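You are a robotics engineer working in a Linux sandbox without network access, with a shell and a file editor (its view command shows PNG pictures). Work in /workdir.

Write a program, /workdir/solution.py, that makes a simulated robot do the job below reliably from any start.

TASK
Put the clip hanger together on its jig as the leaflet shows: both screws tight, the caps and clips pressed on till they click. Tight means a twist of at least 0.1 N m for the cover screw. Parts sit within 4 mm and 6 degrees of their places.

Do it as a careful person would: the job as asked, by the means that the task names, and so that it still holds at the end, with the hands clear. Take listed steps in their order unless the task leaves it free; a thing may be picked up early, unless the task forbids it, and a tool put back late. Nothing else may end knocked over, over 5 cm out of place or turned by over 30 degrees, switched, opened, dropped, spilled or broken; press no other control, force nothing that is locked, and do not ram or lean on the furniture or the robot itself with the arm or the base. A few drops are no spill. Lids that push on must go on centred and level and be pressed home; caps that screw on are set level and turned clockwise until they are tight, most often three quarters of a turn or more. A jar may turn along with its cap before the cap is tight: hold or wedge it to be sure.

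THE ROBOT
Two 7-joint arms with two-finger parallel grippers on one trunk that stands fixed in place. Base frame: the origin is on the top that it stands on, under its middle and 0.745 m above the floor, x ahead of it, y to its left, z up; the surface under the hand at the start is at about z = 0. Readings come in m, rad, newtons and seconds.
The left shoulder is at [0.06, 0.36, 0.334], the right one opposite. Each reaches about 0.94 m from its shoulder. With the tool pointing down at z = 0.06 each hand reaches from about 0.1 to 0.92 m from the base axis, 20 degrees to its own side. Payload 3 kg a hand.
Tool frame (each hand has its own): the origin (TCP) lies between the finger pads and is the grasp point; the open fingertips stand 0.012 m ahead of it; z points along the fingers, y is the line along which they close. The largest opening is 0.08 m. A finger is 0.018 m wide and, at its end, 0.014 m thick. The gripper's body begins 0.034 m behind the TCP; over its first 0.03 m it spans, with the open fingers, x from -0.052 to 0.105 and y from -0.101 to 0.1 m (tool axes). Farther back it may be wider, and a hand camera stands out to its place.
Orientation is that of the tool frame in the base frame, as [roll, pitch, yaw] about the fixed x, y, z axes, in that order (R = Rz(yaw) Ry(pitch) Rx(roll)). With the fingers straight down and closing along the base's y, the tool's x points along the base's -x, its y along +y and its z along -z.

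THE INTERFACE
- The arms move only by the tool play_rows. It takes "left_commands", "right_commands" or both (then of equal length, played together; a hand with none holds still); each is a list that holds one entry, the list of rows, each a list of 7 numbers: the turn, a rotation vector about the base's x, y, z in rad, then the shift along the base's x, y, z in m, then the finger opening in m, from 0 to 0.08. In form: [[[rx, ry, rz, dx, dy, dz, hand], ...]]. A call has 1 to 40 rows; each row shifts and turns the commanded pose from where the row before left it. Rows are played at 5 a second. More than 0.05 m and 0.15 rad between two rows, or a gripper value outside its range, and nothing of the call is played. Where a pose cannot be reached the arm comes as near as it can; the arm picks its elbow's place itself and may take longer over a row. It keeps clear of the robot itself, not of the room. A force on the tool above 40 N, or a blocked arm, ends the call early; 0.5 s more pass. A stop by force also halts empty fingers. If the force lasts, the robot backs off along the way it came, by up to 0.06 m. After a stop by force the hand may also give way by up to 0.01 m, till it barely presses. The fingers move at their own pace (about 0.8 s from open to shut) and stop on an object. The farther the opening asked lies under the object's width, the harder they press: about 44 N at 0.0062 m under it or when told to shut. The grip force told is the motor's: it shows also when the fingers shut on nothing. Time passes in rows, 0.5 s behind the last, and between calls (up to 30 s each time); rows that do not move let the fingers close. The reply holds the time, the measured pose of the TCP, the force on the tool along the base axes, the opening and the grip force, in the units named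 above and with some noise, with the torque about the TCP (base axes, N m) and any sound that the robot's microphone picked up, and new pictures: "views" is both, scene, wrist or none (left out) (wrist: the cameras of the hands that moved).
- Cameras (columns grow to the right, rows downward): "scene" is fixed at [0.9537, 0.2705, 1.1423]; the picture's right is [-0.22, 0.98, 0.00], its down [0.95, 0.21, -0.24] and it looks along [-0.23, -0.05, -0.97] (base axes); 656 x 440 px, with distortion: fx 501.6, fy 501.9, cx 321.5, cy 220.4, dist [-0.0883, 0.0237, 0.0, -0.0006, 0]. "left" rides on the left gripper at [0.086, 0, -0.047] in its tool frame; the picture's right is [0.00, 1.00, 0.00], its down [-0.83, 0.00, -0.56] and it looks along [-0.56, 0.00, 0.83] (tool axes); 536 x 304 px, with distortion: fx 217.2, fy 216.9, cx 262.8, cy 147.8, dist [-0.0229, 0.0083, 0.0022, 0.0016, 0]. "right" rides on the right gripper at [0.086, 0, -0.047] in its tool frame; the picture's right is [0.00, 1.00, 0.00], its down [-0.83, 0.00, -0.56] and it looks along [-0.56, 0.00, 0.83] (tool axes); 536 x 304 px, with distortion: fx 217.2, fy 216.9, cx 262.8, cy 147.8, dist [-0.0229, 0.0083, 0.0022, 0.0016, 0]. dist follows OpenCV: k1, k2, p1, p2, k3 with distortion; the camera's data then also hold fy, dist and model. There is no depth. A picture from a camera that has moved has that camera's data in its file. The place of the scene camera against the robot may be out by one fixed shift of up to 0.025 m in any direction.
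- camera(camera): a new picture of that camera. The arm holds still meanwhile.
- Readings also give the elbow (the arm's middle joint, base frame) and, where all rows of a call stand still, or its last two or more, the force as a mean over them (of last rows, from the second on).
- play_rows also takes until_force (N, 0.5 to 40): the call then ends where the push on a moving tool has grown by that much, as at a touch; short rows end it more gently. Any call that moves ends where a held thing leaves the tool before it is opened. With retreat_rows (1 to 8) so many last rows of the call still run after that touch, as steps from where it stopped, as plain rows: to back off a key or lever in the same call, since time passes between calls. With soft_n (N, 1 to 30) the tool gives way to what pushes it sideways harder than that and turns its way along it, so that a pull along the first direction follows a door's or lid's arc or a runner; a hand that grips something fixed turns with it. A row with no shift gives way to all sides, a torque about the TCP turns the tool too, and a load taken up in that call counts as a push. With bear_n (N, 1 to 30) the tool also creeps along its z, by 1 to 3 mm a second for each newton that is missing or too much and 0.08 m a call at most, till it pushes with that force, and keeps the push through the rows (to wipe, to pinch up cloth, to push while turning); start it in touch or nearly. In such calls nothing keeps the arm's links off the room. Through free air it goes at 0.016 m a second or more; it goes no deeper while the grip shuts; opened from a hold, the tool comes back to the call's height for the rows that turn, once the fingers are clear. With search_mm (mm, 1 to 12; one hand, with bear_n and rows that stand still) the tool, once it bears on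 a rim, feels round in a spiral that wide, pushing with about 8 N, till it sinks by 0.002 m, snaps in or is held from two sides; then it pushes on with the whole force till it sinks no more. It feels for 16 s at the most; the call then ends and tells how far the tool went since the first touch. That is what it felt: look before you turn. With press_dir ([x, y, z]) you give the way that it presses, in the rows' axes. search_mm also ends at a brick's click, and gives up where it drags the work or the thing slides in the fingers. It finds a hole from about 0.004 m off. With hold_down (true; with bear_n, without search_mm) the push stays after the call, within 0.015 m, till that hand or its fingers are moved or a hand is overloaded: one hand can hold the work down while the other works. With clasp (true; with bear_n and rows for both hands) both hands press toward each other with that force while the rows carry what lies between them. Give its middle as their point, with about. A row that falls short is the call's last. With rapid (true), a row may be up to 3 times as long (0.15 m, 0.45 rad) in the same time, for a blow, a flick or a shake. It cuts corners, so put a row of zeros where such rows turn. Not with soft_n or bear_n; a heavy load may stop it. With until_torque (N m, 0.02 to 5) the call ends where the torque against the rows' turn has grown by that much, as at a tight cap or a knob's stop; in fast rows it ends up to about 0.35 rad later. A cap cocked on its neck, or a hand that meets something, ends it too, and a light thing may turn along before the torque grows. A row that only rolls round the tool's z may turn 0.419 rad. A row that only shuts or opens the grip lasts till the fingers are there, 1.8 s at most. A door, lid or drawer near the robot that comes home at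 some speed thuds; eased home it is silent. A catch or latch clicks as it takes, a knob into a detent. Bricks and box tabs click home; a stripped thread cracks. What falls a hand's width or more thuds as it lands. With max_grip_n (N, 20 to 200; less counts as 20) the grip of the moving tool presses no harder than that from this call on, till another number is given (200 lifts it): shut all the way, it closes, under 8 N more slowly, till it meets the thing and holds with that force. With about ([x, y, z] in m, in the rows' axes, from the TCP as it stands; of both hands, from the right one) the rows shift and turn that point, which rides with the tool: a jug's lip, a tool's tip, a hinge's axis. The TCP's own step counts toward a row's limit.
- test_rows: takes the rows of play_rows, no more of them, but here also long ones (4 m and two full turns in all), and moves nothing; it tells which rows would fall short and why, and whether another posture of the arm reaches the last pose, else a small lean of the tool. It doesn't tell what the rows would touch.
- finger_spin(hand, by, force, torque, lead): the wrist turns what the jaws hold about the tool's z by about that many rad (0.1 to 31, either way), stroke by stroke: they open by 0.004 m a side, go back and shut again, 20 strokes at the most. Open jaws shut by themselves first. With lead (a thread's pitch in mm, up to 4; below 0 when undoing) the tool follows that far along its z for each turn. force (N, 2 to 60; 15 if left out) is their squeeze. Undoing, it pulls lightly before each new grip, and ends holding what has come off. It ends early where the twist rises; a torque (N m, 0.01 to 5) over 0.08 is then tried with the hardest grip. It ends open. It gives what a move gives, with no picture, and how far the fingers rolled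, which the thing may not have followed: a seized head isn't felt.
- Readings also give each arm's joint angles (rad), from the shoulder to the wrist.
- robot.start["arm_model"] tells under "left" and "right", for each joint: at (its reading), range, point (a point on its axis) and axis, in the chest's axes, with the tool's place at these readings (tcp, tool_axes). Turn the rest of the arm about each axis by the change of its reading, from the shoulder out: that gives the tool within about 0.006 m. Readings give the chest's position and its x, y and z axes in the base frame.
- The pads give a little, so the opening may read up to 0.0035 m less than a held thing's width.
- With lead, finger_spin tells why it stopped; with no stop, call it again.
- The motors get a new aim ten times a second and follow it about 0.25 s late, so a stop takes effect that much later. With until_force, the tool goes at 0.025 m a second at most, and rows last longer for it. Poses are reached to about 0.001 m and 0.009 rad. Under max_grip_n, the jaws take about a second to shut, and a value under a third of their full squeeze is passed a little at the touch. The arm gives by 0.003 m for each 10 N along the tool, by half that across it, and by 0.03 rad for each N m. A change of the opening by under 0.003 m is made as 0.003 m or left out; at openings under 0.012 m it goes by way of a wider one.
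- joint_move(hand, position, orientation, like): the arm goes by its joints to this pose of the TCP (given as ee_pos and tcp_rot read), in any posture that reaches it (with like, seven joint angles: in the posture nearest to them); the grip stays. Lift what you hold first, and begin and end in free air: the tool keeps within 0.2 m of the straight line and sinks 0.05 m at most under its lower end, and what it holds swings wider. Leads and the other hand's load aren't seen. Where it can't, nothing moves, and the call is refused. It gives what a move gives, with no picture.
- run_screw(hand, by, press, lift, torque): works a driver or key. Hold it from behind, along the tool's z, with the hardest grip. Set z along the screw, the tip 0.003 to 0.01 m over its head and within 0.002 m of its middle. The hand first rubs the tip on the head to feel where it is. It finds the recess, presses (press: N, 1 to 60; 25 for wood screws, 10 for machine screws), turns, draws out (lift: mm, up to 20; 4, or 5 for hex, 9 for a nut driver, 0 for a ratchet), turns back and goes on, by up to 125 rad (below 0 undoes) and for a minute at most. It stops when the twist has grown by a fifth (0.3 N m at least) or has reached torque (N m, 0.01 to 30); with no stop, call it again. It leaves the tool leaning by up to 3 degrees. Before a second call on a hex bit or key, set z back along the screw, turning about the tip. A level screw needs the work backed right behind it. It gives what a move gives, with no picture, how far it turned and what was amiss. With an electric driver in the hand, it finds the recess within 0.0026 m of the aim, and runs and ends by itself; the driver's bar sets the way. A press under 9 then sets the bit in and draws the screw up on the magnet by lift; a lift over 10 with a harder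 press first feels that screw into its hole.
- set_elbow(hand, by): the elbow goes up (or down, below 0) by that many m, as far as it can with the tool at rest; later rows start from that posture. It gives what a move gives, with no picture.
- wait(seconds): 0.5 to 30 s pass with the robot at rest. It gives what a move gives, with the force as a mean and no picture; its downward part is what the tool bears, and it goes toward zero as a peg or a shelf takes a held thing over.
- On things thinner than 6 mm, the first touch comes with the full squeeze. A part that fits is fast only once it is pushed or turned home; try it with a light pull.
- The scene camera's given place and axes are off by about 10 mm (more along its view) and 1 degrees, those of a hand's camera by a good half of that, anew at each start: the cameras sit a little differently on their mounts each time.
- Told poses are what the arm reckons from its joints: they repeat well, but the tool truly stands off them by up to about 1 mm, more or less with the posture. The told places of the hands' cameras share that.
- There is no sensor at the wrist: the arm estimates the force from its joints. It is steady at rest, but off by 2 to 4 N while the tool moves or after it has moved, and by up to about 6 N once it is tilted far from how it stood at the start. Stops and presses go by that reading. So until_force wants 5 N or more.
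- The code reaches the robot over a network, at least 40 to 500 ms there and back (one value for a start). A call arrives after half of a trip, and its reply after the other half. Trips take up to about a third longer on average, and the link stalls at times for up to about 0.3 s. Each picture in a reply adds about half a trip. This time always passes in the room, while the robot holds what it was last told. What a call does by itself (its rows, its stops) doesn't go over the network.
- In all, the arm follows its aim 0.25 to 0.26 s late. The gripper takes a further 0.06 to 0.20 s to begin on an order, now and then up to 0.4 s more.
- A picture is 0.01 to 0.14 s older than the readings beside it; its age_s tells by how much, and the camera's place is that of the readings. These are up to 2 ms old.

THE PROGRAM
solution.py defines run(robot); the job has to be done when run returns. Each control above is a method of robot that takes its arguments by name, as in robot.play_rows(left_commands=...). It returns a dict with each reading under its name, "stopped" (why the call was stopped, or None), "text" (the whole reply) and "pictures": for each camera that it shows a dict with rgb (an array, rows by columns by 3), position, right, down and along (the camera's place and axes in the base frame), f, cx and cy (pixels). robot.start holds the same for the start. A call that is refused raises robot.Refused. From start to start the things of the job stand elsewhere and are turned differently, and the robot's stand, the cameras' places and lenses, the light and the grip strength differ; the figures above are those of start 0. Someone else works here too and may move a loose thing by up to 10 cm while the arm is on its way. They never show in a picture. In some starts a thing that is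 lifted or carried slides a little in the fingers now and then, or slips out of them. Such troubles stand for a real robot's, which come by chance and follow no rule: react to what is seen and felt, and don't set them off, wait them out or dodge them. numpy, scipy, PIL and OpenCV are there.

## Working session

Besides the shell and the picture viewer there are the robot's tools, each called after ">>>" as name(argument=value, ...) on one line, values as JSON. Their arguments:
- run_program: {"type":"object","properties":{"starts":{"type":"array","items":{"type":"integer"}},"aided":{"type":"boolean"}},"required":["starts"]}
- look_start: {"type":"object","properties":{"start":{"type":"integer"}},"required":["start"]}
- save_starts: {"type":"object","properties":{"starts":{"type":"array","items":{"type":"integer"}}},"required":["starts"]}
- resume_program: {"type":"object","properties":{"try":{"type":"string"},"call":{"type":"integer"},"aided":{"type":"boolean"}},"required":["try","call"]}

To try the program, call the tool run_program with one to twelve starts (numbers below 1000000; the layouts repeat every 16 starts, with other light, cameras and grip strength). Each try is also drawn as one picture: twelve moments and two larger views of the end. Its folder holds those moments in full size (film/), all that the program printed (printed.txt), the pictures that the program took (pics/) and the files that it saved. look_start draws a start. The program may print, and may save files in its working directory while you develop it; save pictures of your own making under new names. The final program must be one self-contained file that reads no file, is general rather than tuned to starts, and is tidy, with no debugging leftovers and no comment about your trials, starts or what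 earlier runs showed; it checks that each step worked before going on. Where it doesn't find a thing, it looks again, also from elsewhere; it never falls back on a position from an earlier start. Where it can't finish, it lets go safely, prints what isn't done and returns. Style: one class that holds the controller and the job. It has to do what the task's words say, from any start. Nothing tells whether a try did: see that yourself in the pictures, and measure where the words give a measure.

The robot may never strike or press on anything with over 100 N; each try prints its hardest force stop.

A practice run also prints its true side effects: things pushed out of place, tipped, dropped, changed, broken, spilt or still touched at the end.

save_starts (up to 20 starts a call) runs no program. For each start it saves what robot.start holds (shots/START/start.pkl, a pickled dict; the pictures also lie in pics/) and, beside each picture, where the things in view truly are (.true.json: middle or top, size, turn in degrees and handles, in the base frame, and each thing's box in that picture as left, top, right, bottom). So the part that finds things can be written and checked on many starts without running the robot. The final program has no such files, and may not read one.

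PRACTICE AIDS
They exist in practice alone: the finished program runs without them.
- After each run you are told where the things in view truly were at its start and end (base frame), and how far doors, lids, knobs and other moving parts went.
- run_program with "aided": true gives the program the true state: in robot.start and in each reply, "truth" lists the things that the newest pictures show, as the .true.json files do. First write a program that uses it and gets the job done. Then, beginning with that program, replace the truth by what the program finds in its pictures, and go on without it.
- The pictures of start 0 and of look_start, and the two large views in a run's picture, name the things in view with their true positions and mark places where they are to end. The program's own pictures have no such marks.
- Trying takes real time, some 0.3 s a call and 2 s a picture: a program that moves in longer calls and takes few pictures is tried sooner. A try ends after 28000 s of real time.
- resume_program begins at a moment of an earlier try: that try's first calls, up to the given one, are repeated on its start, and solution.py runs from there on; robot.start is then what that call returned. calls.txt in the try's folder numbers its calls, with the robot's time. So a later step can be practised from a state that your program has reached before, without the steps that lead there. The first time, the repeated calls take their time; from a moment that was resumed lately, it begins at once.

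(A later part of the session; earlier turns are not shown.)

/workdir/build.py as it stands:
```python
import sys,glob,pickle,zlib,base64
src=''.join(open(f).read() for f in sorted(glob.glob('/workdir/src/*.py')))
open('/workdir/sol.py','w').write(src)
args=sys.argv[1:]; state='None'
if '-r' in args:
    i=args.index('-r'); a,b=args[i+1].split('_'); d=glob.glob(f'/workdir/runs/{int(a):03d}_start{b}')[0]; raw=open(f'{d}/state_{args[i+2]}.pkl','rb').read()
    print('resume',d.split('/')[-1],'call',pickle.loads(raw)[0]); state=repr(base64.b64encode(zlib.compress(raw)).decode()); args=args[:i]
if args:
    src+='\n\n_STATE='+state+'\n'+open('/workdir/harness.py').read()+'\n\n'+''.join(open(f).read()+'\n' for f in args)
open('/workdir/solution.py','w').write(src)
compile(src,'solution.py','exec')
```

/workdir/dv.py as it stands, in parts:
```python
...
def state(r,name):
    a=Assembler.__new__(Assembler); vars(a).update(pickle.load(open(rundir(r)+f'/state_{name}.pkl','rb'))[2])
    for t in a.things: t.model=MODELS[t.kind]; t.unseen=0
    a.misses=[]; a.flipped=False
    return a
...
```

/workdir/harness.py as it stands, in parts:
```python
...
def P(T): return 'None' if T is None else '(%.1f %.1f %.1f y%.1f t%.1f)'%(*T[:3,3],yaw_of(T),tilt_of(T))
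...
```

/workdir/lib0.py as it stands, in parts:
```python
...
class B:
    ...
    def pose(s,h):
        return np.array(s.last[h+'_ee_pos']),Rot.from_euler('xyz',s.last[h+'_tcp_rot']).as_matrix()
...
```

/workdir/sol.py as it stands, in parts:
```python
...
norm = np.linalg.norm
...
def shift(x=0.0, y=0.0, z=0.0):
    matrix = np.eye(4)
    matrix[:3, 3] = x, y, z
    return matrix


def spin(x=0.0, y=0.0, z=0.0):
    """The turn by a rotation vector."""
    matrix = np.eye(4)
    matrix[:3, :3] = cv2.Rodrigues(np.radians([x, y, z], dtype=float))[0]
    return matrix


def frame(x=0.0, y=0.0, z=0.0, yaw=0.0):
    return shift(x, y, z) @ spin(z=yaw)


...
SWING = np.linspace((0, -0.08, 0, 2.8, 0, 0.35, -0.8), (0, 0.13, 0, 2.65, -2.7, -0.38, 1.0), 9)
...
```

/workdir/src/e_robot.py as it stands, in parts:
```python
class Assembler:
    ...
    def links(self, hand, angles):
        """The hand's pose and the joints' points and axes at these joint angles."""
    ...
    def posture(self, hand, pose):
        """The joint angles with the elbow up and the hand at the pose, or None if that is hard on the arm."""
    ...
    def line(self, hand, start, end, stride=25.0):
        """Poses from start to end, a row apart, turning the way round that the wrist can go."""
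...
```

```bash
cd /workdir; cat src/a_geometry.py; cat dv.py | head -60; cat x_dev.py | head -120
```

```text
"""Puts the clip hanger together on its jig.

Lengths are in mm, angles in degrees and poses are 4 x 4 matrices in the base frame. The jig's frame has its
origin on the table under the middle of the yoke's nest, x along the yoke and y toward the hook.
"""
from contextlib import suppress
from itertools import chain, islice, product
from types import SimpleNamespace

import cv2
import numpy as np
from scipy import ndimage
from scipy.optimize import least_squares
from scipy.spatial import cKDTree
from scipy.spatial.transform import Rotation

inv = np.linalg.inv
norm = np.linalg.norm


# ---------------------------------------------------------------- geometry

def shift(x=0.0, y=0.0, z=0.0):
    matrix = np.eye(4)
    matrix[:3, 3] = x, y, z
    return matrix


def spin(x=0.0, y=0.0, z=0.0):
    """The turn by a rotation vector."""
    matrix = np.eye(4)
    matrix[:3, :3] = cv2.Rodrigues(np.radians([x, y, z], dtype=float))[0]
    return matrix


def frame(x=0.0, y=0.0, z=0.0, yaw=0.0):
    return shift(x, y, z) @ spin(z=yaw)


def turn_of(pose):
    return Rotation.from_matrix(pose[:3, :3]).as_rotvec(degrees=True)


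def yaw_of(pose):
    return np.degrees(np.arctan2(pose[1, 0] - pose[0, 1], pose[0, 0] + pose[1, 1]))


def tilt_of(pose):
    return np.degrees(np.arccos(np.clip(pose[2, 2], -1, 1)))


def level(pose):
    return frame(*pose[:3, 3], yaw_of(pose))


def wrap(angle):
    return (angle + 180) % 360 - 180


def apply(pose, points):
    return np.asarray(points, float) @ pose[:3, :3].T + pose[:3, 3]


def unit(vectors):
    return vectors / np.maximum(norm(vectors, axis=-1, keepdims=True), 1e-9)


def nudge(pose, step):
    """The pose shifted by step[:3] and turned about its origin by step[3:], both along the base's axes."""
    moved = spin(*step[3:6]) @ pose
    moved[:3, 3] = pose[:3, 3] + step[:3]
    return moved


def gap(start, end):
    """The step by which nudge takes start to end."""
    return np.r_[end[:3, 3] - start[:3, 3], turn_of(end @ inv(start))]


def drift(points, pose, other):
    """How far sideways the points of a thing lie apart in two of its poses, at the most."""
    return norm((apply(pose, points) - apply(other, points))[:, :2], axis=1).max()


def best_of(trials):
    """Of tuples that begin with a score, the one with the highest."""
    return max(trials, key=lambda trial: trial[0])


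def box(x, y, length, width):
    return [(x + sx * length / 2, y + sy * width / 2) for sx, sy in ((-1, -1), (1, -1), (1, 1), (-1, 1))]


def arc(x, y, radius, angles):
    return [(x + radius * np.cos(a), y + radius * np.sin(a)) for a in np.radians(angles)]


def disc(x, y, diameter):
    return arc(x, y, diameter / 2, np.arange(0, 360, 20))


def mirrored(outline):
    return [(-x, y) for x, y in outline[::-1]]


def strip(a, b, width):
    """The outline of a straight piece from a to b."""
    a, b = np.array(a, float), np.array(b, float)
    side = unit(b - a)[::-1] * [width / 2, -width / 2]
    return [a + side, b + side, b - side, a - side]


def rim(outline, z, step=4.0, trim=3.0):
    """Edge samples (point, outward normal, tangent) along a counter-clockwise outline, clear of its corners."""
    corners = np.array(outline, float)
    samples = []
    for a, b in zip(corners, np.roll(corners, -1, axis=0)):
        length, along = norm(b - a), unit(b - a)
        count = max(1, round((length - 2 * trim) / step))
        for s in length / 2 + (np.arange(count) - (count - 1) / 2) * (length - 2 * trim) / count:
            samples.append([*(a + s * along), z, along[1], -along[0], 0, *along, 0])
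    return np.array(samples)


def bore(x, y, diameter, z, count=14):
    """Edge samples round a hole; their normals point into it."""
    return np.array([[x + c * diameter / 2, y + s * diameter / 2, z, -c, -s, 0, -s, c, 0]
                     for c, s in arc(0, 0, 1, np.arange(count) * 360 / count)])


def carried(pose, edges):
    """Edge samples as they lie in the frame in which their thing has this pose."""
    return np.c_[apply(pose, edges[:, :3]), edges[:, 3:6] @ pose[:3, :3].T, edges[:, 6:] @ pose[:3, :3].T]
import pickle,glob,sys,time,os
exec(open('/workdir/sol.py').read())
exec('import pickle as _pk\ndef P'+open('/workdir/harness.py').read().split('def P',1)[1].split('_s=spot')[0])
def rundir(r):
    r=str(r)
    if '_' in r: a,b=r.split('_'); return glob.glob(f'/workdir/runs/{int(a):03d}_start{b}')[0]
    return sorted(glob.glob(f'/workdir/runs/{int(r):03d}_*'))[0]
def lv(f,mount=None):
    d=pickle.load(open(f,'rb')); v=SimpleNamespace(**d); v.raw=v.rgb; v.rgb=v.rgb.astype(np.float32); v.clear=v.clear.astype(np.float32); v.maps=colours(v.rgb,v.cast); v.name=f.split('view_')[-1][:-4]
    if mount: v.pose=v.told@mount[v.camera]
    return v
def views(r,pat='*',cal=True):
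    d=rundir(r); m=pickle.load(open(d+'/cal.pkl','rb'))[1] if cal and os.path.exists(d+'/cal.pkl') else None
    return [lv(f,m) for f in sorted(glob.glob(f'{d}/view_{pat}.pkl'))]
def seen(r): return pickle.load(open(rundir(r)+'/seen.pkl','rb'))
def jigof(r): return pickle.load(open(rundir(r)+'/cal.pkl','rb'))[0]
TH=Assembler.thing
def state(r,name):
    a=Assembler.__new__(Assembler); vars(a).update(pickle.load(open(rundir(r)+f'/state_{name}.pkl','rb'))[2])
    for t in a.things: t.model=MODELS[t.kind]; t.unseen=0
    a.misses=[]; a.flipped=False
    return a
SURVEYS=['8_16','8_18','9_19','9_23','9_25','9_27','9_29']
def label(im,t): 
    im=np.ascontiguousarray(np.clip(im,0,255).astype(np.uint8)); cv2.putText(im,str(t),(3,14),0,0.45,(255,0,255),1); return im
def draw(v,kind,T,sc=1,col=(255,0,255),im=None,edges=None):
    if im is None: im=cv2.resize(v.raw,None,fx=sc,fy=sc,interpolation=cv2.INTER_CUBIC)
    for p in project(v,apply(T,((MODELS[kind].edges if MODELS[kind].edges is not None else silhouette(v,MODELS[kind],T)) if edges is None else edges)[:,:3])): cv2.circle(im,tuple(np.int32(np.clip(((p+.5)*sc-.5)*8,-1e6,1e6))),4,col,-1,cv2.LINE_AA,3)
    return im
def crop(v,im,point,w,h,sc=1):
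    c=(project(v,np.array(point,float)[None])[0]+.5)*sc
    return cv2.warpAffine(im,np.float32([[1,0,round(w/2-c[0])],[0,1,round(h/2-c[1])]]),(w,h))
def sheet(f,ims,cols,sc=1):
    ims=[cv2.resize(np.clip(i,0,255).astype(np.uint8),None,fx=sc,fy=sc,interpolation=cv2.INTER_CUBIC if sc>=1 else cv2.INTER_AREA) for i in ims]
    h=max(i.shape[0] for i in ims);w=max(i.shape[1] for i in ims);W=np.zeros((-(-len(ims)//cols)*h,cols*w,3),np.uint8)
    for k,i in enumerate(ims): W[k//cols*h:k//cols*h+i.shape[0],k%cols*w:k%cols*w+i.shape[1]]=i
    cv2.imwrite(f,W[:,:,::-1])
if __name__=='__main__' and sys.argv[0].endswith('dv.py'):
    r=sys.argv[1]; cols=int(sys.argv[2]); sc=float(sys.argv[3])
    vs=[v for q in r.split(',') for p in sys.argv[4:] for v in views(q,p)]
    sheet('/workdir/v/a.png',[label(v.raw.copy(),v.name) for v in vs],cols,sc)
def rebuild(r,v,st='prep'):
    a=state(r,st); a.things=[TH(k,T) for k,T,f in v.things]
    for t,(k,T,f) in zip(a.things,v.things): t.fitted=f
    a.jig=[t for t in a.things if t.kind=='jig'][0]; a.held=dict.fromkeys(HANDS); a.reply={'truth':v.truth}
    for h,(k,T) in v.held.items(): a.held[h]=SimpleNamespace(thing=min((t for t in a.things if t.kind==k and not t.fitted),key=lambda t:norm(t.pose[:3,3]-v.hand[:3,3])),pose=T,width=v.width)
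    return a
def at(r,call): return [v for v in (lv(f) for f in sorted(glob.glob(rundir(r)+'/view_*.pkl')) if pickle.load(open(f,'rb'))['call']==call)][0]
def L(*a): pass
import time as _time
def has(a,k,n=1): return sum(t.kind==k and t.fitted for t in a.things)>=n
for _x in('touch','run_down','snap_on','survey','ferry','tighten','is_home'): trace(_x)
_fp=Assembler.fit_part; _ts=Assembler.tighten_screws; _pr=Assembler.prepare; _times=[]
def _done(self,name):
    self.done=getattr(self,'done',[])+[name]; save(self,name); _times.append('%s %d/%d'%(name,_calls[0],self.reply['time_s']))
def _fit_part(self,kind,side,depth):
    name=kind.replace(' ','')+{0:'',1:'1',-1:'2'}[side*(' ' not in kind)]
    if name not in self.done: L('STEP',name); _fp(self,kind,side,depth); _done(self,name)
def _tighten(self):
    if 'tight' not in self.done: L('STEP tight'); _ts(self); _done(self,'tight')
_sc=Assembler.secure_caps
def _secure(self):
    self.nsec=getattr(self,'nsec',0)+1; name='secure2' if 'clip2' in self.done and self.nsec>1 else 'secure1'
    if name not in self.done and not(name=='secure1' and 'clip1' in self.done): L('STEP',name); _sc(self); _done(self,name)
Assembler.secure_caps=_secure
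def _prepare(self):
    if 'prep' not in getattr(self,'done',[]): _pr(self); _done(self,'prep')
Assembler.fit_part=_fit_part; Assembler.tighten_screws=_tighten; Assembler.prepare=_prepare
def _guard(name):
    f=getattr(Assembler,name)
    def w(self,*x,**k):
        if _calls[0]>LIMIT and not getattr(self,'over',0): self.over=1; raise RuntimeError('call limit')
        return f(self,*x,**k)
    setattr(Assembler,name,w)
LIMIT=1200; _guard('inspect'); _guard('survey')
def run(robot):
    a=restore(robot) if _STATE else Assembler(robot); t0=_time.time(); a.nsec=0; a.heard=''
    try: a.assemble()
    except Exception as e: L(_tb.format_exc()); print(_tb.format_exc()[-400:])
    L('END',' '.join(_times)); print(_times[-1:],_calls[0],'calls %.0fs real'%(_time.time()-t0))
```

```bash
cd /workdir; cat src/b_models.py; cat src/g_survey.py; cat mf.py; cat mc.py
```

```text
# ---------------------------------------------------------------- the robot and the work

HANDS = ("left", "right")
OTHER = {"left": "right", "right": "left"}
DOWN = np.diag([-1.0, 1.0, -1.0, 1.0])
LENS = np.array([-86.0, 0.0, 47.0])
SIGHT = np.array([0.5624, 0.0, -0.8269])
TIP = 12.0
WIDE = 80.0
STIFFNESS = 2.4
JOINT_MARGINS = [0.15, 0.15, 0.15, 0.03, 0.15, 0.15, 0.03]
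SWING = np.linspace((0, -0.08, 0, 2.8, 0, 0.35, -0.8), (0, 0.13, 0, 2.65, -2.7, -0.38, 1.0), 9)
PARKS = {"left": frame(430, 620, 320), "right": frame(430, -480, 320)}
CORNER = np.array([-200.0, -900.0])
BODY = np.array([(x, y, z) for x in (-30, -10, 10, 30) for y in range(-102, 103, 12) for z in (34, 95)]
                + [(x, y, z) for x in (43, 55) for y in (-15, 0, 15) for z in (43, 83)]
                + [(x, y, z) for x in (-112, -101, -90, -78) for y in (-17, -6, 6, 17) for z in (50, 85)]
                + [(x, 0, 70) for x in (-66, -54, -42)]
                + [(x, y, z) for x, y in disc(0, 0, 110) for z in (100, 160)], float)
BALL = np.array([(x, y, z) for z in (0, -0.5, -0.8, -0.97) for x, y in disc(0, 0, 2 * np.sqrt(1 - z * z))])


def model(solids, edges=None, holds=(), colours=(), face=(), levels=(0, 0), turn=360, rods=()):
    """A thing's shape in its own frame.

    solids: convex prisms (outline, bottom, top); edges: what the cameras measure; holds: how it can be held;
    face: the outlines that have its colours from above, between the two levels; turn: its symmetry;
    rods: its round brass pieces (one end, the other end, radius).
    """
    skin = [(*point, z) for outline, low, high in solids for z in (low, high)
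            for a, b in zip(outline, np.roll(outline, -1, axis=0))
            for point in np.linspace(a, b, int(norm(b - a) / 10) + 1, endpoint=False)]
    low, high = np.min(skin, axis=0), np.max(skin, axis=0)
    prisms = [np.array([(x, y, z) for x, y in outline for z in (low, high)], float) for outline, low, high in solids]
    return SimpleNamespace(prisms=prisms, edges=edges, holds=sorted(holds, key=lambda hold: hold.cost), colours=colours,
                           face=face, levels=levels, turn=turn, rods=rods, skin=np.array(skin),
                           middle=(low + high) / 2, size=norm(high - low))


def grip(x, y, z, yaws, width, slack, cost=0.0, leans=(0, -10, 10, -20, 20, -30, 30), asides=(0,), play=2,
         base=np.eye(4), skews=(0,)):
    """The holds at one place of the frame base, with the fingertips down at z or up to slack higher.

    A hold has the hand's pose in the thing's frame, the opening that it comes with, the width that it finds, give or
    take play, and the thing's pose in the hand then: skewed fingers turn it. Upright holds that cost under 1 suit
    assembly.
    """
    holds = []
    for yaw, lean, aside, rise, spare, skew in product(yaws, leans, asides, {0, slack / 2, slack}, (14, 7), skews):
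        spot = base @ frame(x, y, z, yaw)
        hand = shift(z=rise + 4 * np.sin(np.radians(abs(lean)))) @ spin(y=lean) @ shift(aside - 5 * np.sign(lean), 0, TIP)
        holds.append(SimpleNamespace(
            spot=spot @ spin(z=skew), pose=spot @ spin(z=skew) @ hand, grasp=inv(spot @ hand), width=width, play=play,
            opening=min(width + spare + 0.65 * abs(skew), WIDE), suits=cost < 1 and not lean,
            cost=cost + abs(lean) / 10 + rise / 5 + 8 / spare + abs(skew) / 15))
    return holds


def screw_model():
    """A lying screw is moved in any grip; to stand it up, the leaning fingers take its head by their tips."""
    holds = grip(-2.3, 0, -0.9, [0], 11, 0, leans=(0,), base=shift(z=13) @ spin(y=-29))
    for x, yaws, width, cost in ((3, [0, 180], 11, 1), (1, [30, -30, 150, -150], 14, 2), (0, [90, -90], 17, 2),
                                 (0, [60, -60, 120, -120], 17, 2.5)):
        holds += grip(x, 0, 0.5, yaws, width, 2, cost, play=8, base=inv(LYING))
    holds += grip(1.5, 0, 0.5, range(0, 360, 10), 15, 0, 6, (0,), (-7, 7), 8, inv(LYING))
    return model([(disc(0, 0, 4.4), 0, 2), (disc(0, 0, 5.6), 2, 11), (disc(0, 0, 11), 11, 15)], None, holds, turn=1)


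def arm_model(side):
    def sided(outline):
        return outline if side > 0 else mirrored(outline)

    root = sided([(9, -18), (55, -20), (60, 16), (9, 18)])
    limb = sided([(55, -20), (165, -75), (182, -72), (184, -54), (60, 16)])
    outline = sided([(9, -18), (55, -20), (165, -75), (182, -72), (184, -54), (60, 16), (9, 18)])
    outward = 90 + 90 * side
    return model([(root, 0, 14), (limb, 0, 14), (disc(side * STUD[0], STUD[1], 6), 14, 33)],
                 np.vstack([rim(outline, 14, trim=5), bore(side * 24, 0, 11.5, 14, 20), bore(side * 46, 0, 5.7, 14)]),
                 grip(side * 35, -1, 4, [outward], 36, 3) + grip(side * 35, -1, 4, [outward + 180], 36, 3, 2)
                 + [each for x, y, width, cost in ((85, -17, 33, 1), (115, -32, 31, 1), (150, -51, 29, 2))
                    for each in grip(side * x, y, 3, [-side * 28, 180 - side * 28], width, 6.5, cost)]
                 + grip(side * STUD[0], STUD[1], 16, ROUND, 6, 2, 5), ["wood", "brass"], [root, limb], (1, 13))


def hook_model():
    block = box(0, 0, 16.1, 32.4)
    path = [(0, 19), (0, 44), (4, 51.9)] + arc(0, 77.8, 23.8, np.linspace(-50, 205, 14))
    wire = [strip(a, b, 3.6) for a, b in zip(path, path[1:])]
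    return model([(block, 0, 14)] + [(piece, 5.8, 9.4) for piece in wire],
                 np.vstack([rim(block, 14, 2.5, 2.5), bore(0, 0, 6.3, 14)]),
                 grip(0, 16, 3, [-90], 16, 4) + grip(0, 5, 3, [-90, 90], 16, 7, 1) + grip(0, 32, 2, [-90, 90], 3.6, 3, 4)
                 + grip(0, 0, 10, [0, 180], 32.4, 0, 5),
                 ["brass", "wire"], [block] + wire, (6, 7), rods=[((*a, 7.6), (*b, 7.6), 1.8) for a, b in zip(path, path[1:])])


def bar_model():
    """A grip suits the bar's assembly if it leaves a ridge in sight of the hand's camera."""
    holds = grip(0, -28, 2, [0, 180], 14, 3)
    for x, yaw, cost in ((-25, 0, 0.5), (25, 180, 0.5), (-50, 0, 0.9), (50, 180, 0.9)):
        holds += grip(x, -28, 2, [yaw], 14, 3, cost) + grip(x, -28, 2, [yaw + 180], 14, 3, cost + 0.5)
    holds += [each for x in (-85, 85, -118, 118) for each in grip(x, -28, 2, [0, 180], 14, 3, abs(x) / 20)]
    half = [(137, -35), (177, -7), (177, 10), (160, 10), (130, -21)]
    pieces = [box(0, -28, 270, 14), half, mirrored(half)]
    return model([(piece, 0, 12) for piece in pieces] + [(box(x, -28, 4, 13), 12, 15) for x in RIDGES],
                 np.vstack([rim(half + mirrored(half), 12, 6, 5)]),
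                 holds, ["brown"], pieces, (1, 11),
                 rods=[((x, -34, 13.2), (x, -22, 13.2), 2.1) for x in RIDGES])


LYING_AXIS = 4.3
LYING = shift(z=LYING_AXIS) @ spin(y=74) @ shift(z=-7.5)
PROPPED = shift(z=7.6) @ spin(y=29) @ shift(z=-7.5)
ROUND = range(0, 360, 30)
STUD = 166.0, -59.8
RIDGES = -100, -70, 70, 100
PLATE_TOP = 12.0
PLATE = box(0, -11, 390, 200)
BLOCKS = ([(box(x, y, 24, 6), PLATE_TOP, 16.4) for x in (-35, 35) for y in (-22, 22)]
          + [(box(x, 0, 6, 24), PLATE_TOP, 16.4) for x in (-60, 60)]
          + [(box(x, -55, 40, 40), PLATE_TOP, 16.2) for x in (-160, 160)] + [(box(0, 78, 64, 8), PLATE_TOP, 21.8)])
GUIDES = [(side * x, y) for side in (-1, 1) for x, y in ((5.5, 38), (131, -21), (115, -57))]
BOLTS = [(side * 183, y) for side in (-1, 1) for y in (77, 30)]
FITTINGS = (BLOCKS + [(disc(x, y, 7), PLATE_TOP, 31) for x, y in GUIDES]
            + [(disc(x, y, 14), PLATE_TOP, 14) for x, y in BOLTS])
BOARD_BLOCKS = [(box(-35, 103.5, 60, 8), 8, 18), (box(-35, -83, 20, 84), 8, 17),
                (box(40, 47, 38, 10), 8, 18), (box(40, 117, 38, 10), 8, 18)]
FLAT = box(0, 0, 110, 34)
MODELS = {
    "jig": model([(PLATE, 0, PLATE_TOP)] + FITTINGS, np.vstack([rim(outline, z, trim=2.0) for outline, _, z in BLOCKS]),
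                 (), ["wood"], [outline for outline, _, _ in BLOCKS], (14, 16)),
    "blocks": model(FITTINGS),
    "plate": model([(PLATE, 0, PLATE_TOP)], None, (), ["green"], [PLATE], (8, PLATE_TOP), 180),
    "board": model([(box(0, 0, 140, 295), 0, 8)] + BOARD_BLOCKS,
                   np.vstack([rim(outline, z) for outline, _, z in BOARD_BLOCKS[:2]]), (), ["wood", "brass"],
                   [box(0, 0, 140, 295)], (2, 8), 180),
    "leaflet": model([(box(0, y, 430, 9), 0, min(272, 20 + 1.73 * y)) for y in range(-4, 165, 8)]
                     + [(box(0, 180, 430, 40), 0, 10)]),
    "screwdriver": model([(disc(0, 0, 95), 0, 40), (disc(0, 0, 60), 0, 108)], None, (), ["red"],
                         [disc(0, 0, 34)], (75, 95), 1),
    "base": model([(box(-65, 0, 180, 200), 0, 35), (disc(0, 0, 160), 0, 50), (disc(0, 0, 140), 0, 700)]),
    "yoke": model([(FLAT, 0, 4), (disc(0, 0, 5.5), 4, 15.5)] + [(disc(x, 0, 10), 4, 18) for x in (-24, 24)]
                  + [(disc(x, 0, 4.5), 4, 23) for x in (-46, 46)],
                  np.vstack([rim(FLAT, 4, trim=4)] + [bore(x, 0, 5.1, 18) for x in (-24, 24)]),
                  grip(0, 0, 0.5, [0, 180], 34, 1.2)
                  + [each for x in (-24, 24) for each in grip(x, 0, 6, [-30, 0, 30, 150, 180, 210], 10, 4, 1)],
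                  ["brass"], [FLAT], (1, 4), 180),
    "hook": hook_model(),
    "right arm": arm_model(1),
    "left arm": arm_model(-1),
    "cover": model([(FLAT, 0, 5)],
                   np.vstack([rim(FLAT, 5, trim=4)] + [bore(side * x, 0, diameter, 5) for side in (-1, 1)
                                                       for x, diameter in ((24, 6.6), (46, 5.8))]),
                   grip(0, 0, 0.5, [0, 180], 34, 1.5)
                   + [each for x in (-20, 20, -40, 40) for each in grip(x, 0, 0.5, [0, 180], 34, 2.5, 1 + abs(x) / 20)],
                   ["brass"], [FLAT], (1, 4), 180),
    "screw": screw_model(),
    "bar": bar_model(),
    "cap": model([(disc(0, 0, 16), 0, 13), (disc(0, 0, 12.8), 13, 15.5)],
                 bore(0, 0, 12.8, 15, 24) * [1, 1, 1, -1, -1, 1, 1, 1, 1],
                 grip(0, 0, 5, ROUND, 16, 3) + grip(0, 0, 5, range(0, 360, 10), 16, 0, 5, (0,), (-6, 6)),
                 ["brass"], [disc(0, 0, 16)], (3, 11), 1),
    "clip": model([(box(0, -10, 24, 61.5), 0, 14)], rim(box(0, -10, 24, 61.5), 14, 3, 2.5),
                  grip(0, -10, 5, [0, 180], 61.5, 3) + grip(0, -10, 4, [90, -90], 24, 4, 1)
                  + grip(0, -10, 4, [90, -90], 24, 0, 4, skews=(-45, -35, -20, 20, 35, 45)),
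                  (), [box(0, -10, 24, 61.5)], (0, 14))}

PANELS = ([(-94, 35), (30, 15), (44, 64), (-80, 84)], box(126.5, 49, 115, 58),
          [(-197, 216), (-114, 202), (-105, 235), (-187, 248)], [(-196, 32), (-115, 18), (-106, 49), (-188, 64)],
          box(-100, 120, 200, 46), [(5, 120), (87, 106), (96, 139), (14, 152)], box(0, 204, 200, 41),
          [(106, 120), (187, 106), (197, 139), (115, 152)], [(106, 207), (188, 193), (197, 226), (115, 239)])
PARTS = ["cover", "yoke", "right arm", "left arm", "bar", "hook", "cap", "cap", "clip", "clip", "screw", "screw"]
SURE = {"clip": 0.66, "screw": 0.5, "hook": 0.4, "cap": 0.5}
NEAR = {"bar": 220, "left arm": 160, "right arm": 160, "screw": 100, "cap": 110, "clip": 120}
ACROSS = {"clip": 0, "bar": 90}
LEVEL = 5, 5, 0.01, 0.01, 0.01, 5
FREE = 5, 5, 5, 8, 8, 5

    # ------------------------------------------------------------ finding things

    def park(self, hand):
        if norm(gap(self.aim[hand], PARKS[hand])[:3]) > 30:
            self.travel(hand, PARKS[hand])

    def look(self, hand, point, distance, yaw, pitch=20.0):
        """A list with the hand's view of the point; it is empty if the point can't be looked at."""
        self.park(OTHER[hand])
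        if not self.held[hand]:
            self.opening[hand] = WIDE
        pose = self.viewpoint(hand, point, distance, yaw, pitch)
        if pose is None:
            return []
        self.travel(hand, pose)
        return [self.snap(hand)]

    def look_on_jig(self, hand, x, y, distance, yaw=0.0, pitch=20.0, z=PLATE_TOP):
        return self.look(hand, apply(self.jig.pose, (x, y, z)), distance, yaw_of(self.jig.pose) - 90 + yaw, pitch)

    @staticmethod
    def spot_jig(view, rough, turns=(0,)):
        """The jig's pose in a view, after its score; an uncalibrated camera may put it above or under the table."""
        yaws = [yaw_of(rough) + turn + change for turn in turns for change in range(-4, 5, 2)]
        return best_of([spot_colour([view], "jig", rough[:2, 3], 40, z, 2.0, yaws) for z in range(-36, 37, 6)])

    def find_jig(self):
        """Finds the jig by its green plate, and which way it faces by its blocks; returns the views taken."""
        _, plate = best_of([spot_colour([self.view(camera, picture)], "plate", (550, 0), 600, 0, 3.0)
                            for camera, picture in self.reply["pictures"].items()])
        for x, y in [plate[:2, 3]] + [(x, y) for y in (100, 400, -150) for x in (650, 400)]:
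            for view in self.look("left", (x, y, 0), 370, 0, 25):
                _, plate = spot_colour([view], "plate", (x, y), 300, 0, 3.0)
                score, pose = self.spot_jig(view, plate, (0, 180))
                if score > 0.4:
                    self.jig = self.thing("jig", frame(*pose[:2, 3], 0, yaw_of(pose)))
                    self.things.append(self.jig)
                    return [view]
        raise RuntimeError("the jig was not found")

    def note_tall_things(self, views):
        """Notes where the leaflet and the screwdriver stand, so that the hands can go low."""
        self.things = [thing for thing in self.things if thing.kind not in ("leaflet", "screwdriver")]
        for view in views:
            view.pose = view.told @ self.mount[view.camera]
        score, pose = find_leaflet([masked(view, [self.jig], 15) for view in views], self.jig.pose)
        if score > 0.1:
            self.things.append(self.thing("leaflet", pose))
        score, pose = best_of([spot([view], "screwdriver", view.pose[:2, 3], 450, 0) for view in views])
        if score > 0.33:
            self.things.append(self.thing("screwdriver", pose))
        self.ceiling = 0.0

    def calibrate(self, hand):
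        """Measures how the hand's camera sits on its mount, from pictures of the jig."""
        if hand == "left":
            plan = [(0, 0, 230, 0, 30), (110, -20, 150, 0, 20), (-110, -20, 150, 0, 20), (-60, 0, 170, -80, 30),
                    (0, 0, 170, -170, 5), (60, 0, 170, 80, 0), (0, 0, 120, -10, 0)]
        else:
            plan = [(-70, 0, 230, 0, 10), (-130, -20, 150, 0, 10), (20, 0, 150, 0, 10), (-70, 0, 170, -60, 0),
                    (-70, 0, 170, 100, 25), (-70, 0, 170, 190, 25), (-50, 0, 130, 40, 0)]
        for turn in (0, 20, -20):
            views = [view for x, y, distance, yaw, pitch in plan
                     for view in self.look_on_jig(hand, x, y, distance, yaw + turn, pitch)]
            guesses = [self.spot_jig(view, self.jig.pose)[1] for view in views]
            mount, pose, error = calibrate(views, guesses, self.jig.pose)
            if error < 0.6:
                self.mount[hand] = mount
                return pose
        raise RuntimeError(f"the {hand} camera could not be calibrated")

    def prepare(self):
        """Finds the jig, calibrates the cameras and finds all that lies round the jig."""
        views = self.find_jig()
        for hand, side in zip(HANDS, (1, -1)):
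            views += self.look_on_jig(hand, side * 420, 100, 370, 0, 25)
            views += self.look_on_jig(hand, side * 120, 250, 350, 180, 10, z=80)
        self.note_tall_things(views)
        self.calibrate("right")
        self.jig.pose = self.calibrate("left")
        self.note_tall_things(views)
        self.survey()

    def hide_others(self, view, kind, thing=None, work=True):
        """The view without the known things that could be taken for a part of this kind, the work included or not."""
        grounds = [] if "wood" in MODELS[kind].colours else ["board"]
        others = [other for other in self.things if other is not thing and other.kind not in grounds + ["jig"]
                  and (work or not other.fitted or other.kind == kind)]
        if kind in ("board", "left arm", "right arm"):
            return masked(masked(view, others, 2), [SimpleNamespace(pose=self.jig.pose, model=MODELS["blocks"])], 2)
        if kind in ("screw", "clip"):
            return masked(masked(view, others, 6), [SimpleNamespace(pose=self.jig.pose, model=MODELS["blocks"])], 3)
        return masked(view, others, 2)

    def floors(self, kind, pose, doubt=0.0):
        """The heights on which a part may lie there: those of the table, the board, the jig's plate or the work."""
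        points = np.vstack([apply(pose, MODELS[kind].skin) + (x, y, 0) for x, y in arc(0, 0, doubt, range(0, 360, 90))])
        heights = self.height_at(self.heights([thing for thing in self.things if thing.kind in ("jig", "board")]), points)
        floors = {0.0 if height < 4 else 8.0 if height < 10 or 16.9 < height < 19 else PLATE_TOP for height in heights}
        floors |= set(self.height_at(self.heights([thing for thing in self.things if thing.fitted]), points).round()) - {0}
        return sorted(floors | {18.0} if 8 in floors and kind in ("cover", "yoke") else floors)

    def seek(self, views, kind, centre, reach, thing=None, work=True):
        """The rough pose of the thing, or of another part of its kind than those known, or None."""
        views = [self.hide_others(view, kind, thing, work) for view in views]
        if not views:
            return None
        score, pose = spot(views, kind, centre, reach, 0 if thing is None else min(thing.pose[2, 3], 18 if work else 45))
        if kind != "board":
            middle = apply(pose, MODELS[kind].middle)
            score, pose = best_of([spot(views, kind, middle, 15, floor) for floor in self.floors(kind, pose)])
        return pose if score > SURE.get(kind, 0.52) else None

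    def note_board(self, views):
        pose = self.seek(views, "board", self.jig.pose[:2, 3], 620)
        if pose is not None:
            views = [view for view in views if norm(view.pose[:2, 3] - pose[:2, 3]) < 260]
            poses = [pose @ spin(z=turn + change) for turn in (0, 180) for change in (-1.5, 0, 1.5)]
            pose = search(views, MODELS["board"].edges, poses, 6, 1.0)
            self.things.append(self.thing("board", refine(views, "board", pose, LEVEL)[0]))

    def note_parts(self, views):
        for index, kind in enumerate(PARTS):
            if sum(thing.kind == kind for thing in self.things) > PARTS[:index].count(kind):
                continue
            pose = self.seek(views, kind, self.jig.pose[:2, 3], 620)
            if pose is not None:
                self.things.append(self.thing(kind, pose))
        plates = sorted((thing for thing in self.things if thing.kind in ("cover", "yoke") and not thing.fitted),
                        key=lambda thing: darkness(views, thing.pose))
        if len(plates) == 2:
            for thing, kind in zip(plates, ("yoke", "cover")):
                thing.kind, thing.model = kind, MODELS[kind]

    def survey(self):
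        """Looks the table over, from other sides if need be, till every loose part is found."""
        for shifted, yaw in ((0, 0), (70, 50), (-70, -50)):
            views = [view for hand, side in zip(HANDS, (1, -1))
                     for x, y in ((140, -140), (140, 70), (140, 280), (430, 280), (430, 70), (430, -140))
                     for view in self.look_on_jig(hand, side * x + shifted, y + shifted / 2, 270, yaw, z=0)]
            self.things = [thing for thing in self.things if thing.fitted or thing.kind not in PARTS + ["board"]]
            self.note_board(views)
            self.note_parts(views)
            if sum(thing.kind in PARTS for thing in self.things) == len(PARTS):
                return
# fast Monte Carlo: is there a hold for each part when its turn comes
import sys; A=sys.argv[1:]; sys.argv=['x']
exec(open('mc.py').read().split("if __name__=='__main__':\n    if len")[0])
def fast(n):
    a=world(n); out=[]
    for name,(kind,side,_) in STEPS:
        place=a.place_of(kind,side); lo=[t for t in a.things if t.kind==kind and not t.fitted]; got=None
        for a.flipped,c in product((False,True),(1,0)):
            for t in lo:
                rel=a.relief(t,c)
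                h=next((h for h in t.model.holds if a.has_room(t.pose@h.pose,h.opening,h.width,rel) and any(a.can_reach(k,t.pose@h.pose,rel) for k in HANDS if a.distance(k,t.pose@h.pose)<900)),None)
                if h: got=t; break
            if got: break
        t=got or (lo[0] if lo else TH(kind,place))
        if not lo: a.things.append(t)
        elif not got or a.flipped or not c or h.cost>4:
            near=min((o for o in a.things if o.kind in('leaflet','screwdriver','base')),key=lambda o:dist(t,o))
            out.append((n,kind,'FAIL' if not got else 'flip' if a.flipped else 'tight' if not c else 'dear',middle(t)[:2].round().tolist(),near.kind,round(dist(t,near))))
        t.pose=place@shift(z=-5*(kind=='screw')); t.fitted=True
    return out
if __name__=='__main__':
    ns=range(int(A[0]),int(A[1])); C=Counter(); bad=0
    with mp.Pool(2) as p:
        for o in p.imap(fast,ns):
            bad+=any(x[2]=='FAIL' for x in o)
            for x in o:
                C[x[1],x[2]]+=1
                if x[2]=='FAIL': print(*x,flush=True)
    print(bad,'of',len(ns),dict(C))
# Monte Carlo of the planner on shuffled layouts
exec(open('sim.py').read().split("if __name__")[0])
from collections import defaultdict,Counter
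true_world=world
W=[true_world(n) for n in range(16)]
def hull(t): return cv2.convexHull(np.float32(apply(t.pose,t.model.skin)[:,:2]))
def dist(s,t):
    f=lambda s,t:-max(cv2.pointPolygonTest(hull(t),tuple(map(float,p[:2])),True) for p in apply(s.pose,s.model.skin))
    return min(f(s,t),f(t,s))
def middle(t): return apply(t.pose,t.model.middle)
POOL=defaultdict(list)
for n,w in enumerate(W):
    for t in w.things:
        if t.kind!='base': POOL[t.kind].append(shift(*(np.array([665,170,0])-w.jig.pose[:3,3]))@t.pose)
NINE=int(os.environ.get('NINE',0))
def world(n):
    r=np.random.default_rng(n); a=true_world(9 if NINE else 0); a.things=[t for t in a.things if t.kind in('base','jig')]; D=shift(*(a.jig.pose[:3,3]-(665,170,0)))
    def ok(t,skip=()): 
        m=middle(t)
        return all(dist(t,o)>(8 if 'arm' in t.kind or t.kind in('bar','leaflet','board','screwdriver') else 14) for o in a.things if o.kind not in skip) and apply(inv(D)@t.pose,t.model.skin)[:,0].max()<872 and(t.kind=='leaflet' or min(a.distance(h,shift(*m)) for h in HANDS)<(830 if 'arm' in t.kind else 815))
    for kind in ['leaflet','board','bar','screwdriver','right arm','left arm','yoke','hook','clip','clip','cap','cap','screw','screw']:
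        for k in range(300):
            T=D@POOL[kind][r.integers(len(POOL[kind]))]; t=TH(kind,T); m=middle(t); small=kind in('yoke','hook','clip','cap','screw')
            j=r.uniform(-1,1,3)*((45,45,180) if small else (20,20,4)); j[2]+=180*r.integers(2)*('arm' in kind or kind=='bar')
            if kind=='cap': j[2]=0
            t.pose=shift(*j[:2])@shift(*m)@spin(z=j[2])@shift(*-m)@T
            if small: t.pose=shift(z={'screw':LYING[2,3],'hook':.5}.get(kind,0)-t.pose[2,3])@t.pose
            if kind=='screw': t.pose=frame(*t.pose[:2,3],0,j[2])@LYING
            if ok(t): a.things.append(t); break
        if kind=='board': a.things.append(TH('cover',t.pose@frame(40,82,18,90)))
    return a
if __name__=='__main__':
    if len(sys.argv)==1:
        G=defaultdict(list)
        for w in W:
            for s in w.things:
                if s.kind in PARTS: G[s.kind].append((round(min(dist(s,o) for o in w.things if o is not s and not(o.kind=='board' and dist(s,o)<0))),round(min(w.distance(h,shift(*middle(s))) for h in HANDS))))
        for k,v in G.items(): print(k,sorted(x[0] for x in v)[:8],sorted(x[1] for x in v)[-3:])
    else:
        ns=range(int(sys.argv[1]),int(sys.argv[2])); bad=0
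        with mp.Pool(2) as p:
            for s in p.imap(job,ns):
                bad+='FAIL' in s
                if 'FAIL' in s: print(s.split()[0],re.findall(r'\w\w:[^ ]*FAIL\([^)]*\)',s),flush=True)
        print(bad,'of',len(ns))
```

```bash
cd /workdir; python3 build.py >/dev/null; cat > t1.py <<'E'
from dv import *
np.set_printoptions(precision=2,suppress=True,linewidth=200)
a=state('48_249','clip1')
print(np.array(a.arms['left']['range']).T)
a.flipped=True
S=a.links('left',SWING[-1])[0]; print(P(S))
G=frame(167,206,62,-85)@spin(y=10)
def ik(pose,angles,lo5=-2.72):
    angles=angles.copy()
    for _ in range(40):
        now,points,axes=a.links('left',angles)
        turn=cv2.Rodrigues(pose[:3,:3]@now[:3,:3].T)[0].ravel()
        error=np.r_[(pose[:3,3]-now[:3,3])/300,turn]
        if norm(error)<0.002: return angles
        J=np.c_[np.cross(axes,now[:3,3]-points)/300,axes].T
        step=J.T@np.linalg.solve(J@J.T+1e-4*np.eye(6),error)
        angles+=step*min(1,.5/np.abs(step).max())
        angles[4]=max(angles[4],lo5)
q=SWING[-1]
for p in a.line('left',S,G)+a.line('left',G,shift(z=-45)@G,15):
    q2=ik(p,q); q=q if q2 is None else q2
    print(P(p),a.posture('left',p),q2)
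print()
q=SWING[-1]
M=shift(z=62-S[2,3])@S
for p in a.line('left',S,M)+a.line('left',M,G):
    q2=ik(p,q); q=q if q2 is None else q2
    print(P(p),a.posture('left',p),q2)
E
python3 t1.py; grep -n "joint_move\|Refused" -r runs/060_start249/printed.txt | head; tail -22 runs/060_start249/calls.txt | head -12
```

```text
[[-2.86 -1.73 -2.86  0.1  -2.86 -0.58 -3.65]
 [ 2.86  1.73  2.86  3.04  2.86  3.12  2.08]]
(318.2 292.1 106.8 y-99.1 t9.2)
(299.3 281.3 101.2 y-97.3 t6.8) [ 0.35  0.11 -0.27  2.7  -2.7  -0.35  1.11] None
(280.4 270.6 95.6 y-95.6 t4.4) [ 0.76  0.11 -0.58  2.73 -2.7  -0.32  1.23] None
(261.5 259.8 90.0 y-93.8 t2.0) [ 1.1   0.13 -0.81  2.76 -2.7  -0.3   1.37] None
(242.6 249.0 84.4 y-92.0 t0.4) [ 1.33  0.16 -0.93  2.78 -2.7  -0.29  1.52] None
(223.7 238.3 78.8 y-90.3 t2.8) [ 1.48  0.2  -0.95  2.79 -2.7  -0.29  1.68] [ 1.46  0.2  -0.92  2.79 -2.72 -0.29  1.7 ]
(204.8 227.5 73.2 y-88.5 t5.2) [ 1.58  0.24 -0.92  2.78 -2.7  -0.3   1.84] [ 1.59  0.24 -0.93  2.79 -2.69 -0.3   1.83]
(185.9 216.8 67.6 y-86.8 t7.6) [ 1.66  0.29 -0.86  2.77 -2.7  -0.32  2.  ] [ 1.7   0.3  -0.91  2.78 -2.65 -0.32  1.94]
(167.0 206.0 62.0 y-85.0 t10.0) None [ 1.79  0.36 -0.89  2.76 -2.59 -0.35  2.03]
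(167.0 206.0 50.8 y-85.0 t10.0) None [ 1.7   0.38 -0.82  2.76 -2.54 -0.32  1.97]
(167.0 206.0 39.5 y-85.0 t10.0) None [ 1.62  0.4  -0.74  2.76 -2.49 -0.29  1.91]
(167.0 206.0 28.2 y-85.0 t10.0) None [ 1.53  0.43 -0.66  2.75 -2.44 -0.25  1.85]
(167.0 206.0 17.0 y-85.0 t10.0) None [ 1.44  0.45 -0.58  2.75 -2.4  -0.21  1.8 ]

(318.2 292.1 84.4 y-99.1 t9.2) [-0.15  0.2   0.14  2.64 -2.7  -0.31  0.98] [-0.05  0.2   0.03  2.65 -2.63 -0.32  0.89]
(318.2 292.1 62.0 y-99.1 t9.2) [-0.22  0.28  0.2   2.63 -2.7  -0.24  0.96] [-0.13  0.27  0.08  2.66 -2.55 -0.25  0.79]
(296.6 279.8 62.0 y-97.1 t6.4) [ 0.01  0.24  0.07  2.69 -2.7  -0.22  1.1 ] [ 0.08  0.23 -0.03  2.7  -2.58 -0.22  0.95]
(275.0 267.5 62.0 y-95.1 t3.7) [ 0.33  0.21 -0.13  2.73 -2.7  -0.21  1.25] [ 0.37  0.21 -0.19  2.74 -2.64 -0.21  1.17]
(253.4 255.2 62.0 y-93.1 t1.0) [ 0.71  0.2  -0.38  2.76 -2.7  -0.21  1.42] [ 0.7   0.2  -0.37  2.76 -2.71 -0.21  1.43]
(231.8 242.9 62.0 y-91.0 t1.8) [ 1.07  0.22 -0.6   2.78 -2.7  -0.22  1.6 ] [ 1.06  0.22 -0.57  2.77 -2.72 -0.22  1.63]
(210.2 230.6 62.0 y-89.0 t4.5) [ 1.36  0.25 -0.73  2.78 -2.7  -0.25  1.79] [ 1.34  0.25 -0.71  2.78 -2.72 -0.25  1.82]
(188.6 218.3 62.0 y-87.0 t7.3) [ 1.56  0.29 -0.79  2.77 -2.7  -0.29  1.98] [ 1.55  0.29 -0.77  2.77 -2.71 -0.29  2.  ]
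(167.0 206.0 62.0 y-85.0 t10.0) None [ 1.72  0.34 -0.8   2.75 -2.68 -0.34  2.14]
718 1573.2 s set_elbow
719 1574.3 s play_rows
720 1575.9 s set_elbow
721 1578.9 s play_rows
722 1581.9 s play_rows
723 1582.9 s set_elbow
724 1587.4 s joint_move
725 1590.3 s joint_move
726 1591.4 s joint_move
727 1592.8 s joint_move
728 1594.0 s joint_move
729 1595.3 s joint_move
```

```bash
cd /workdir; ls runs/060_start249/ runs/060_start249/film | head -40
```

```text
runs/060_start249/:
calls.txt
film
film.png
log.txt
pics
printed.txt
solution.py
view_102_inspect.pkl

runs/060_start249/film:
00_1561s.png
01_1561s.png
02_1561s.png
03_1561s.png
04_1561s.png
05_1561s.png
06_1613s.png
07_1613s.png
08_1613s.png
09_1613s.png
10_1613s.png
11_1613s.png
```

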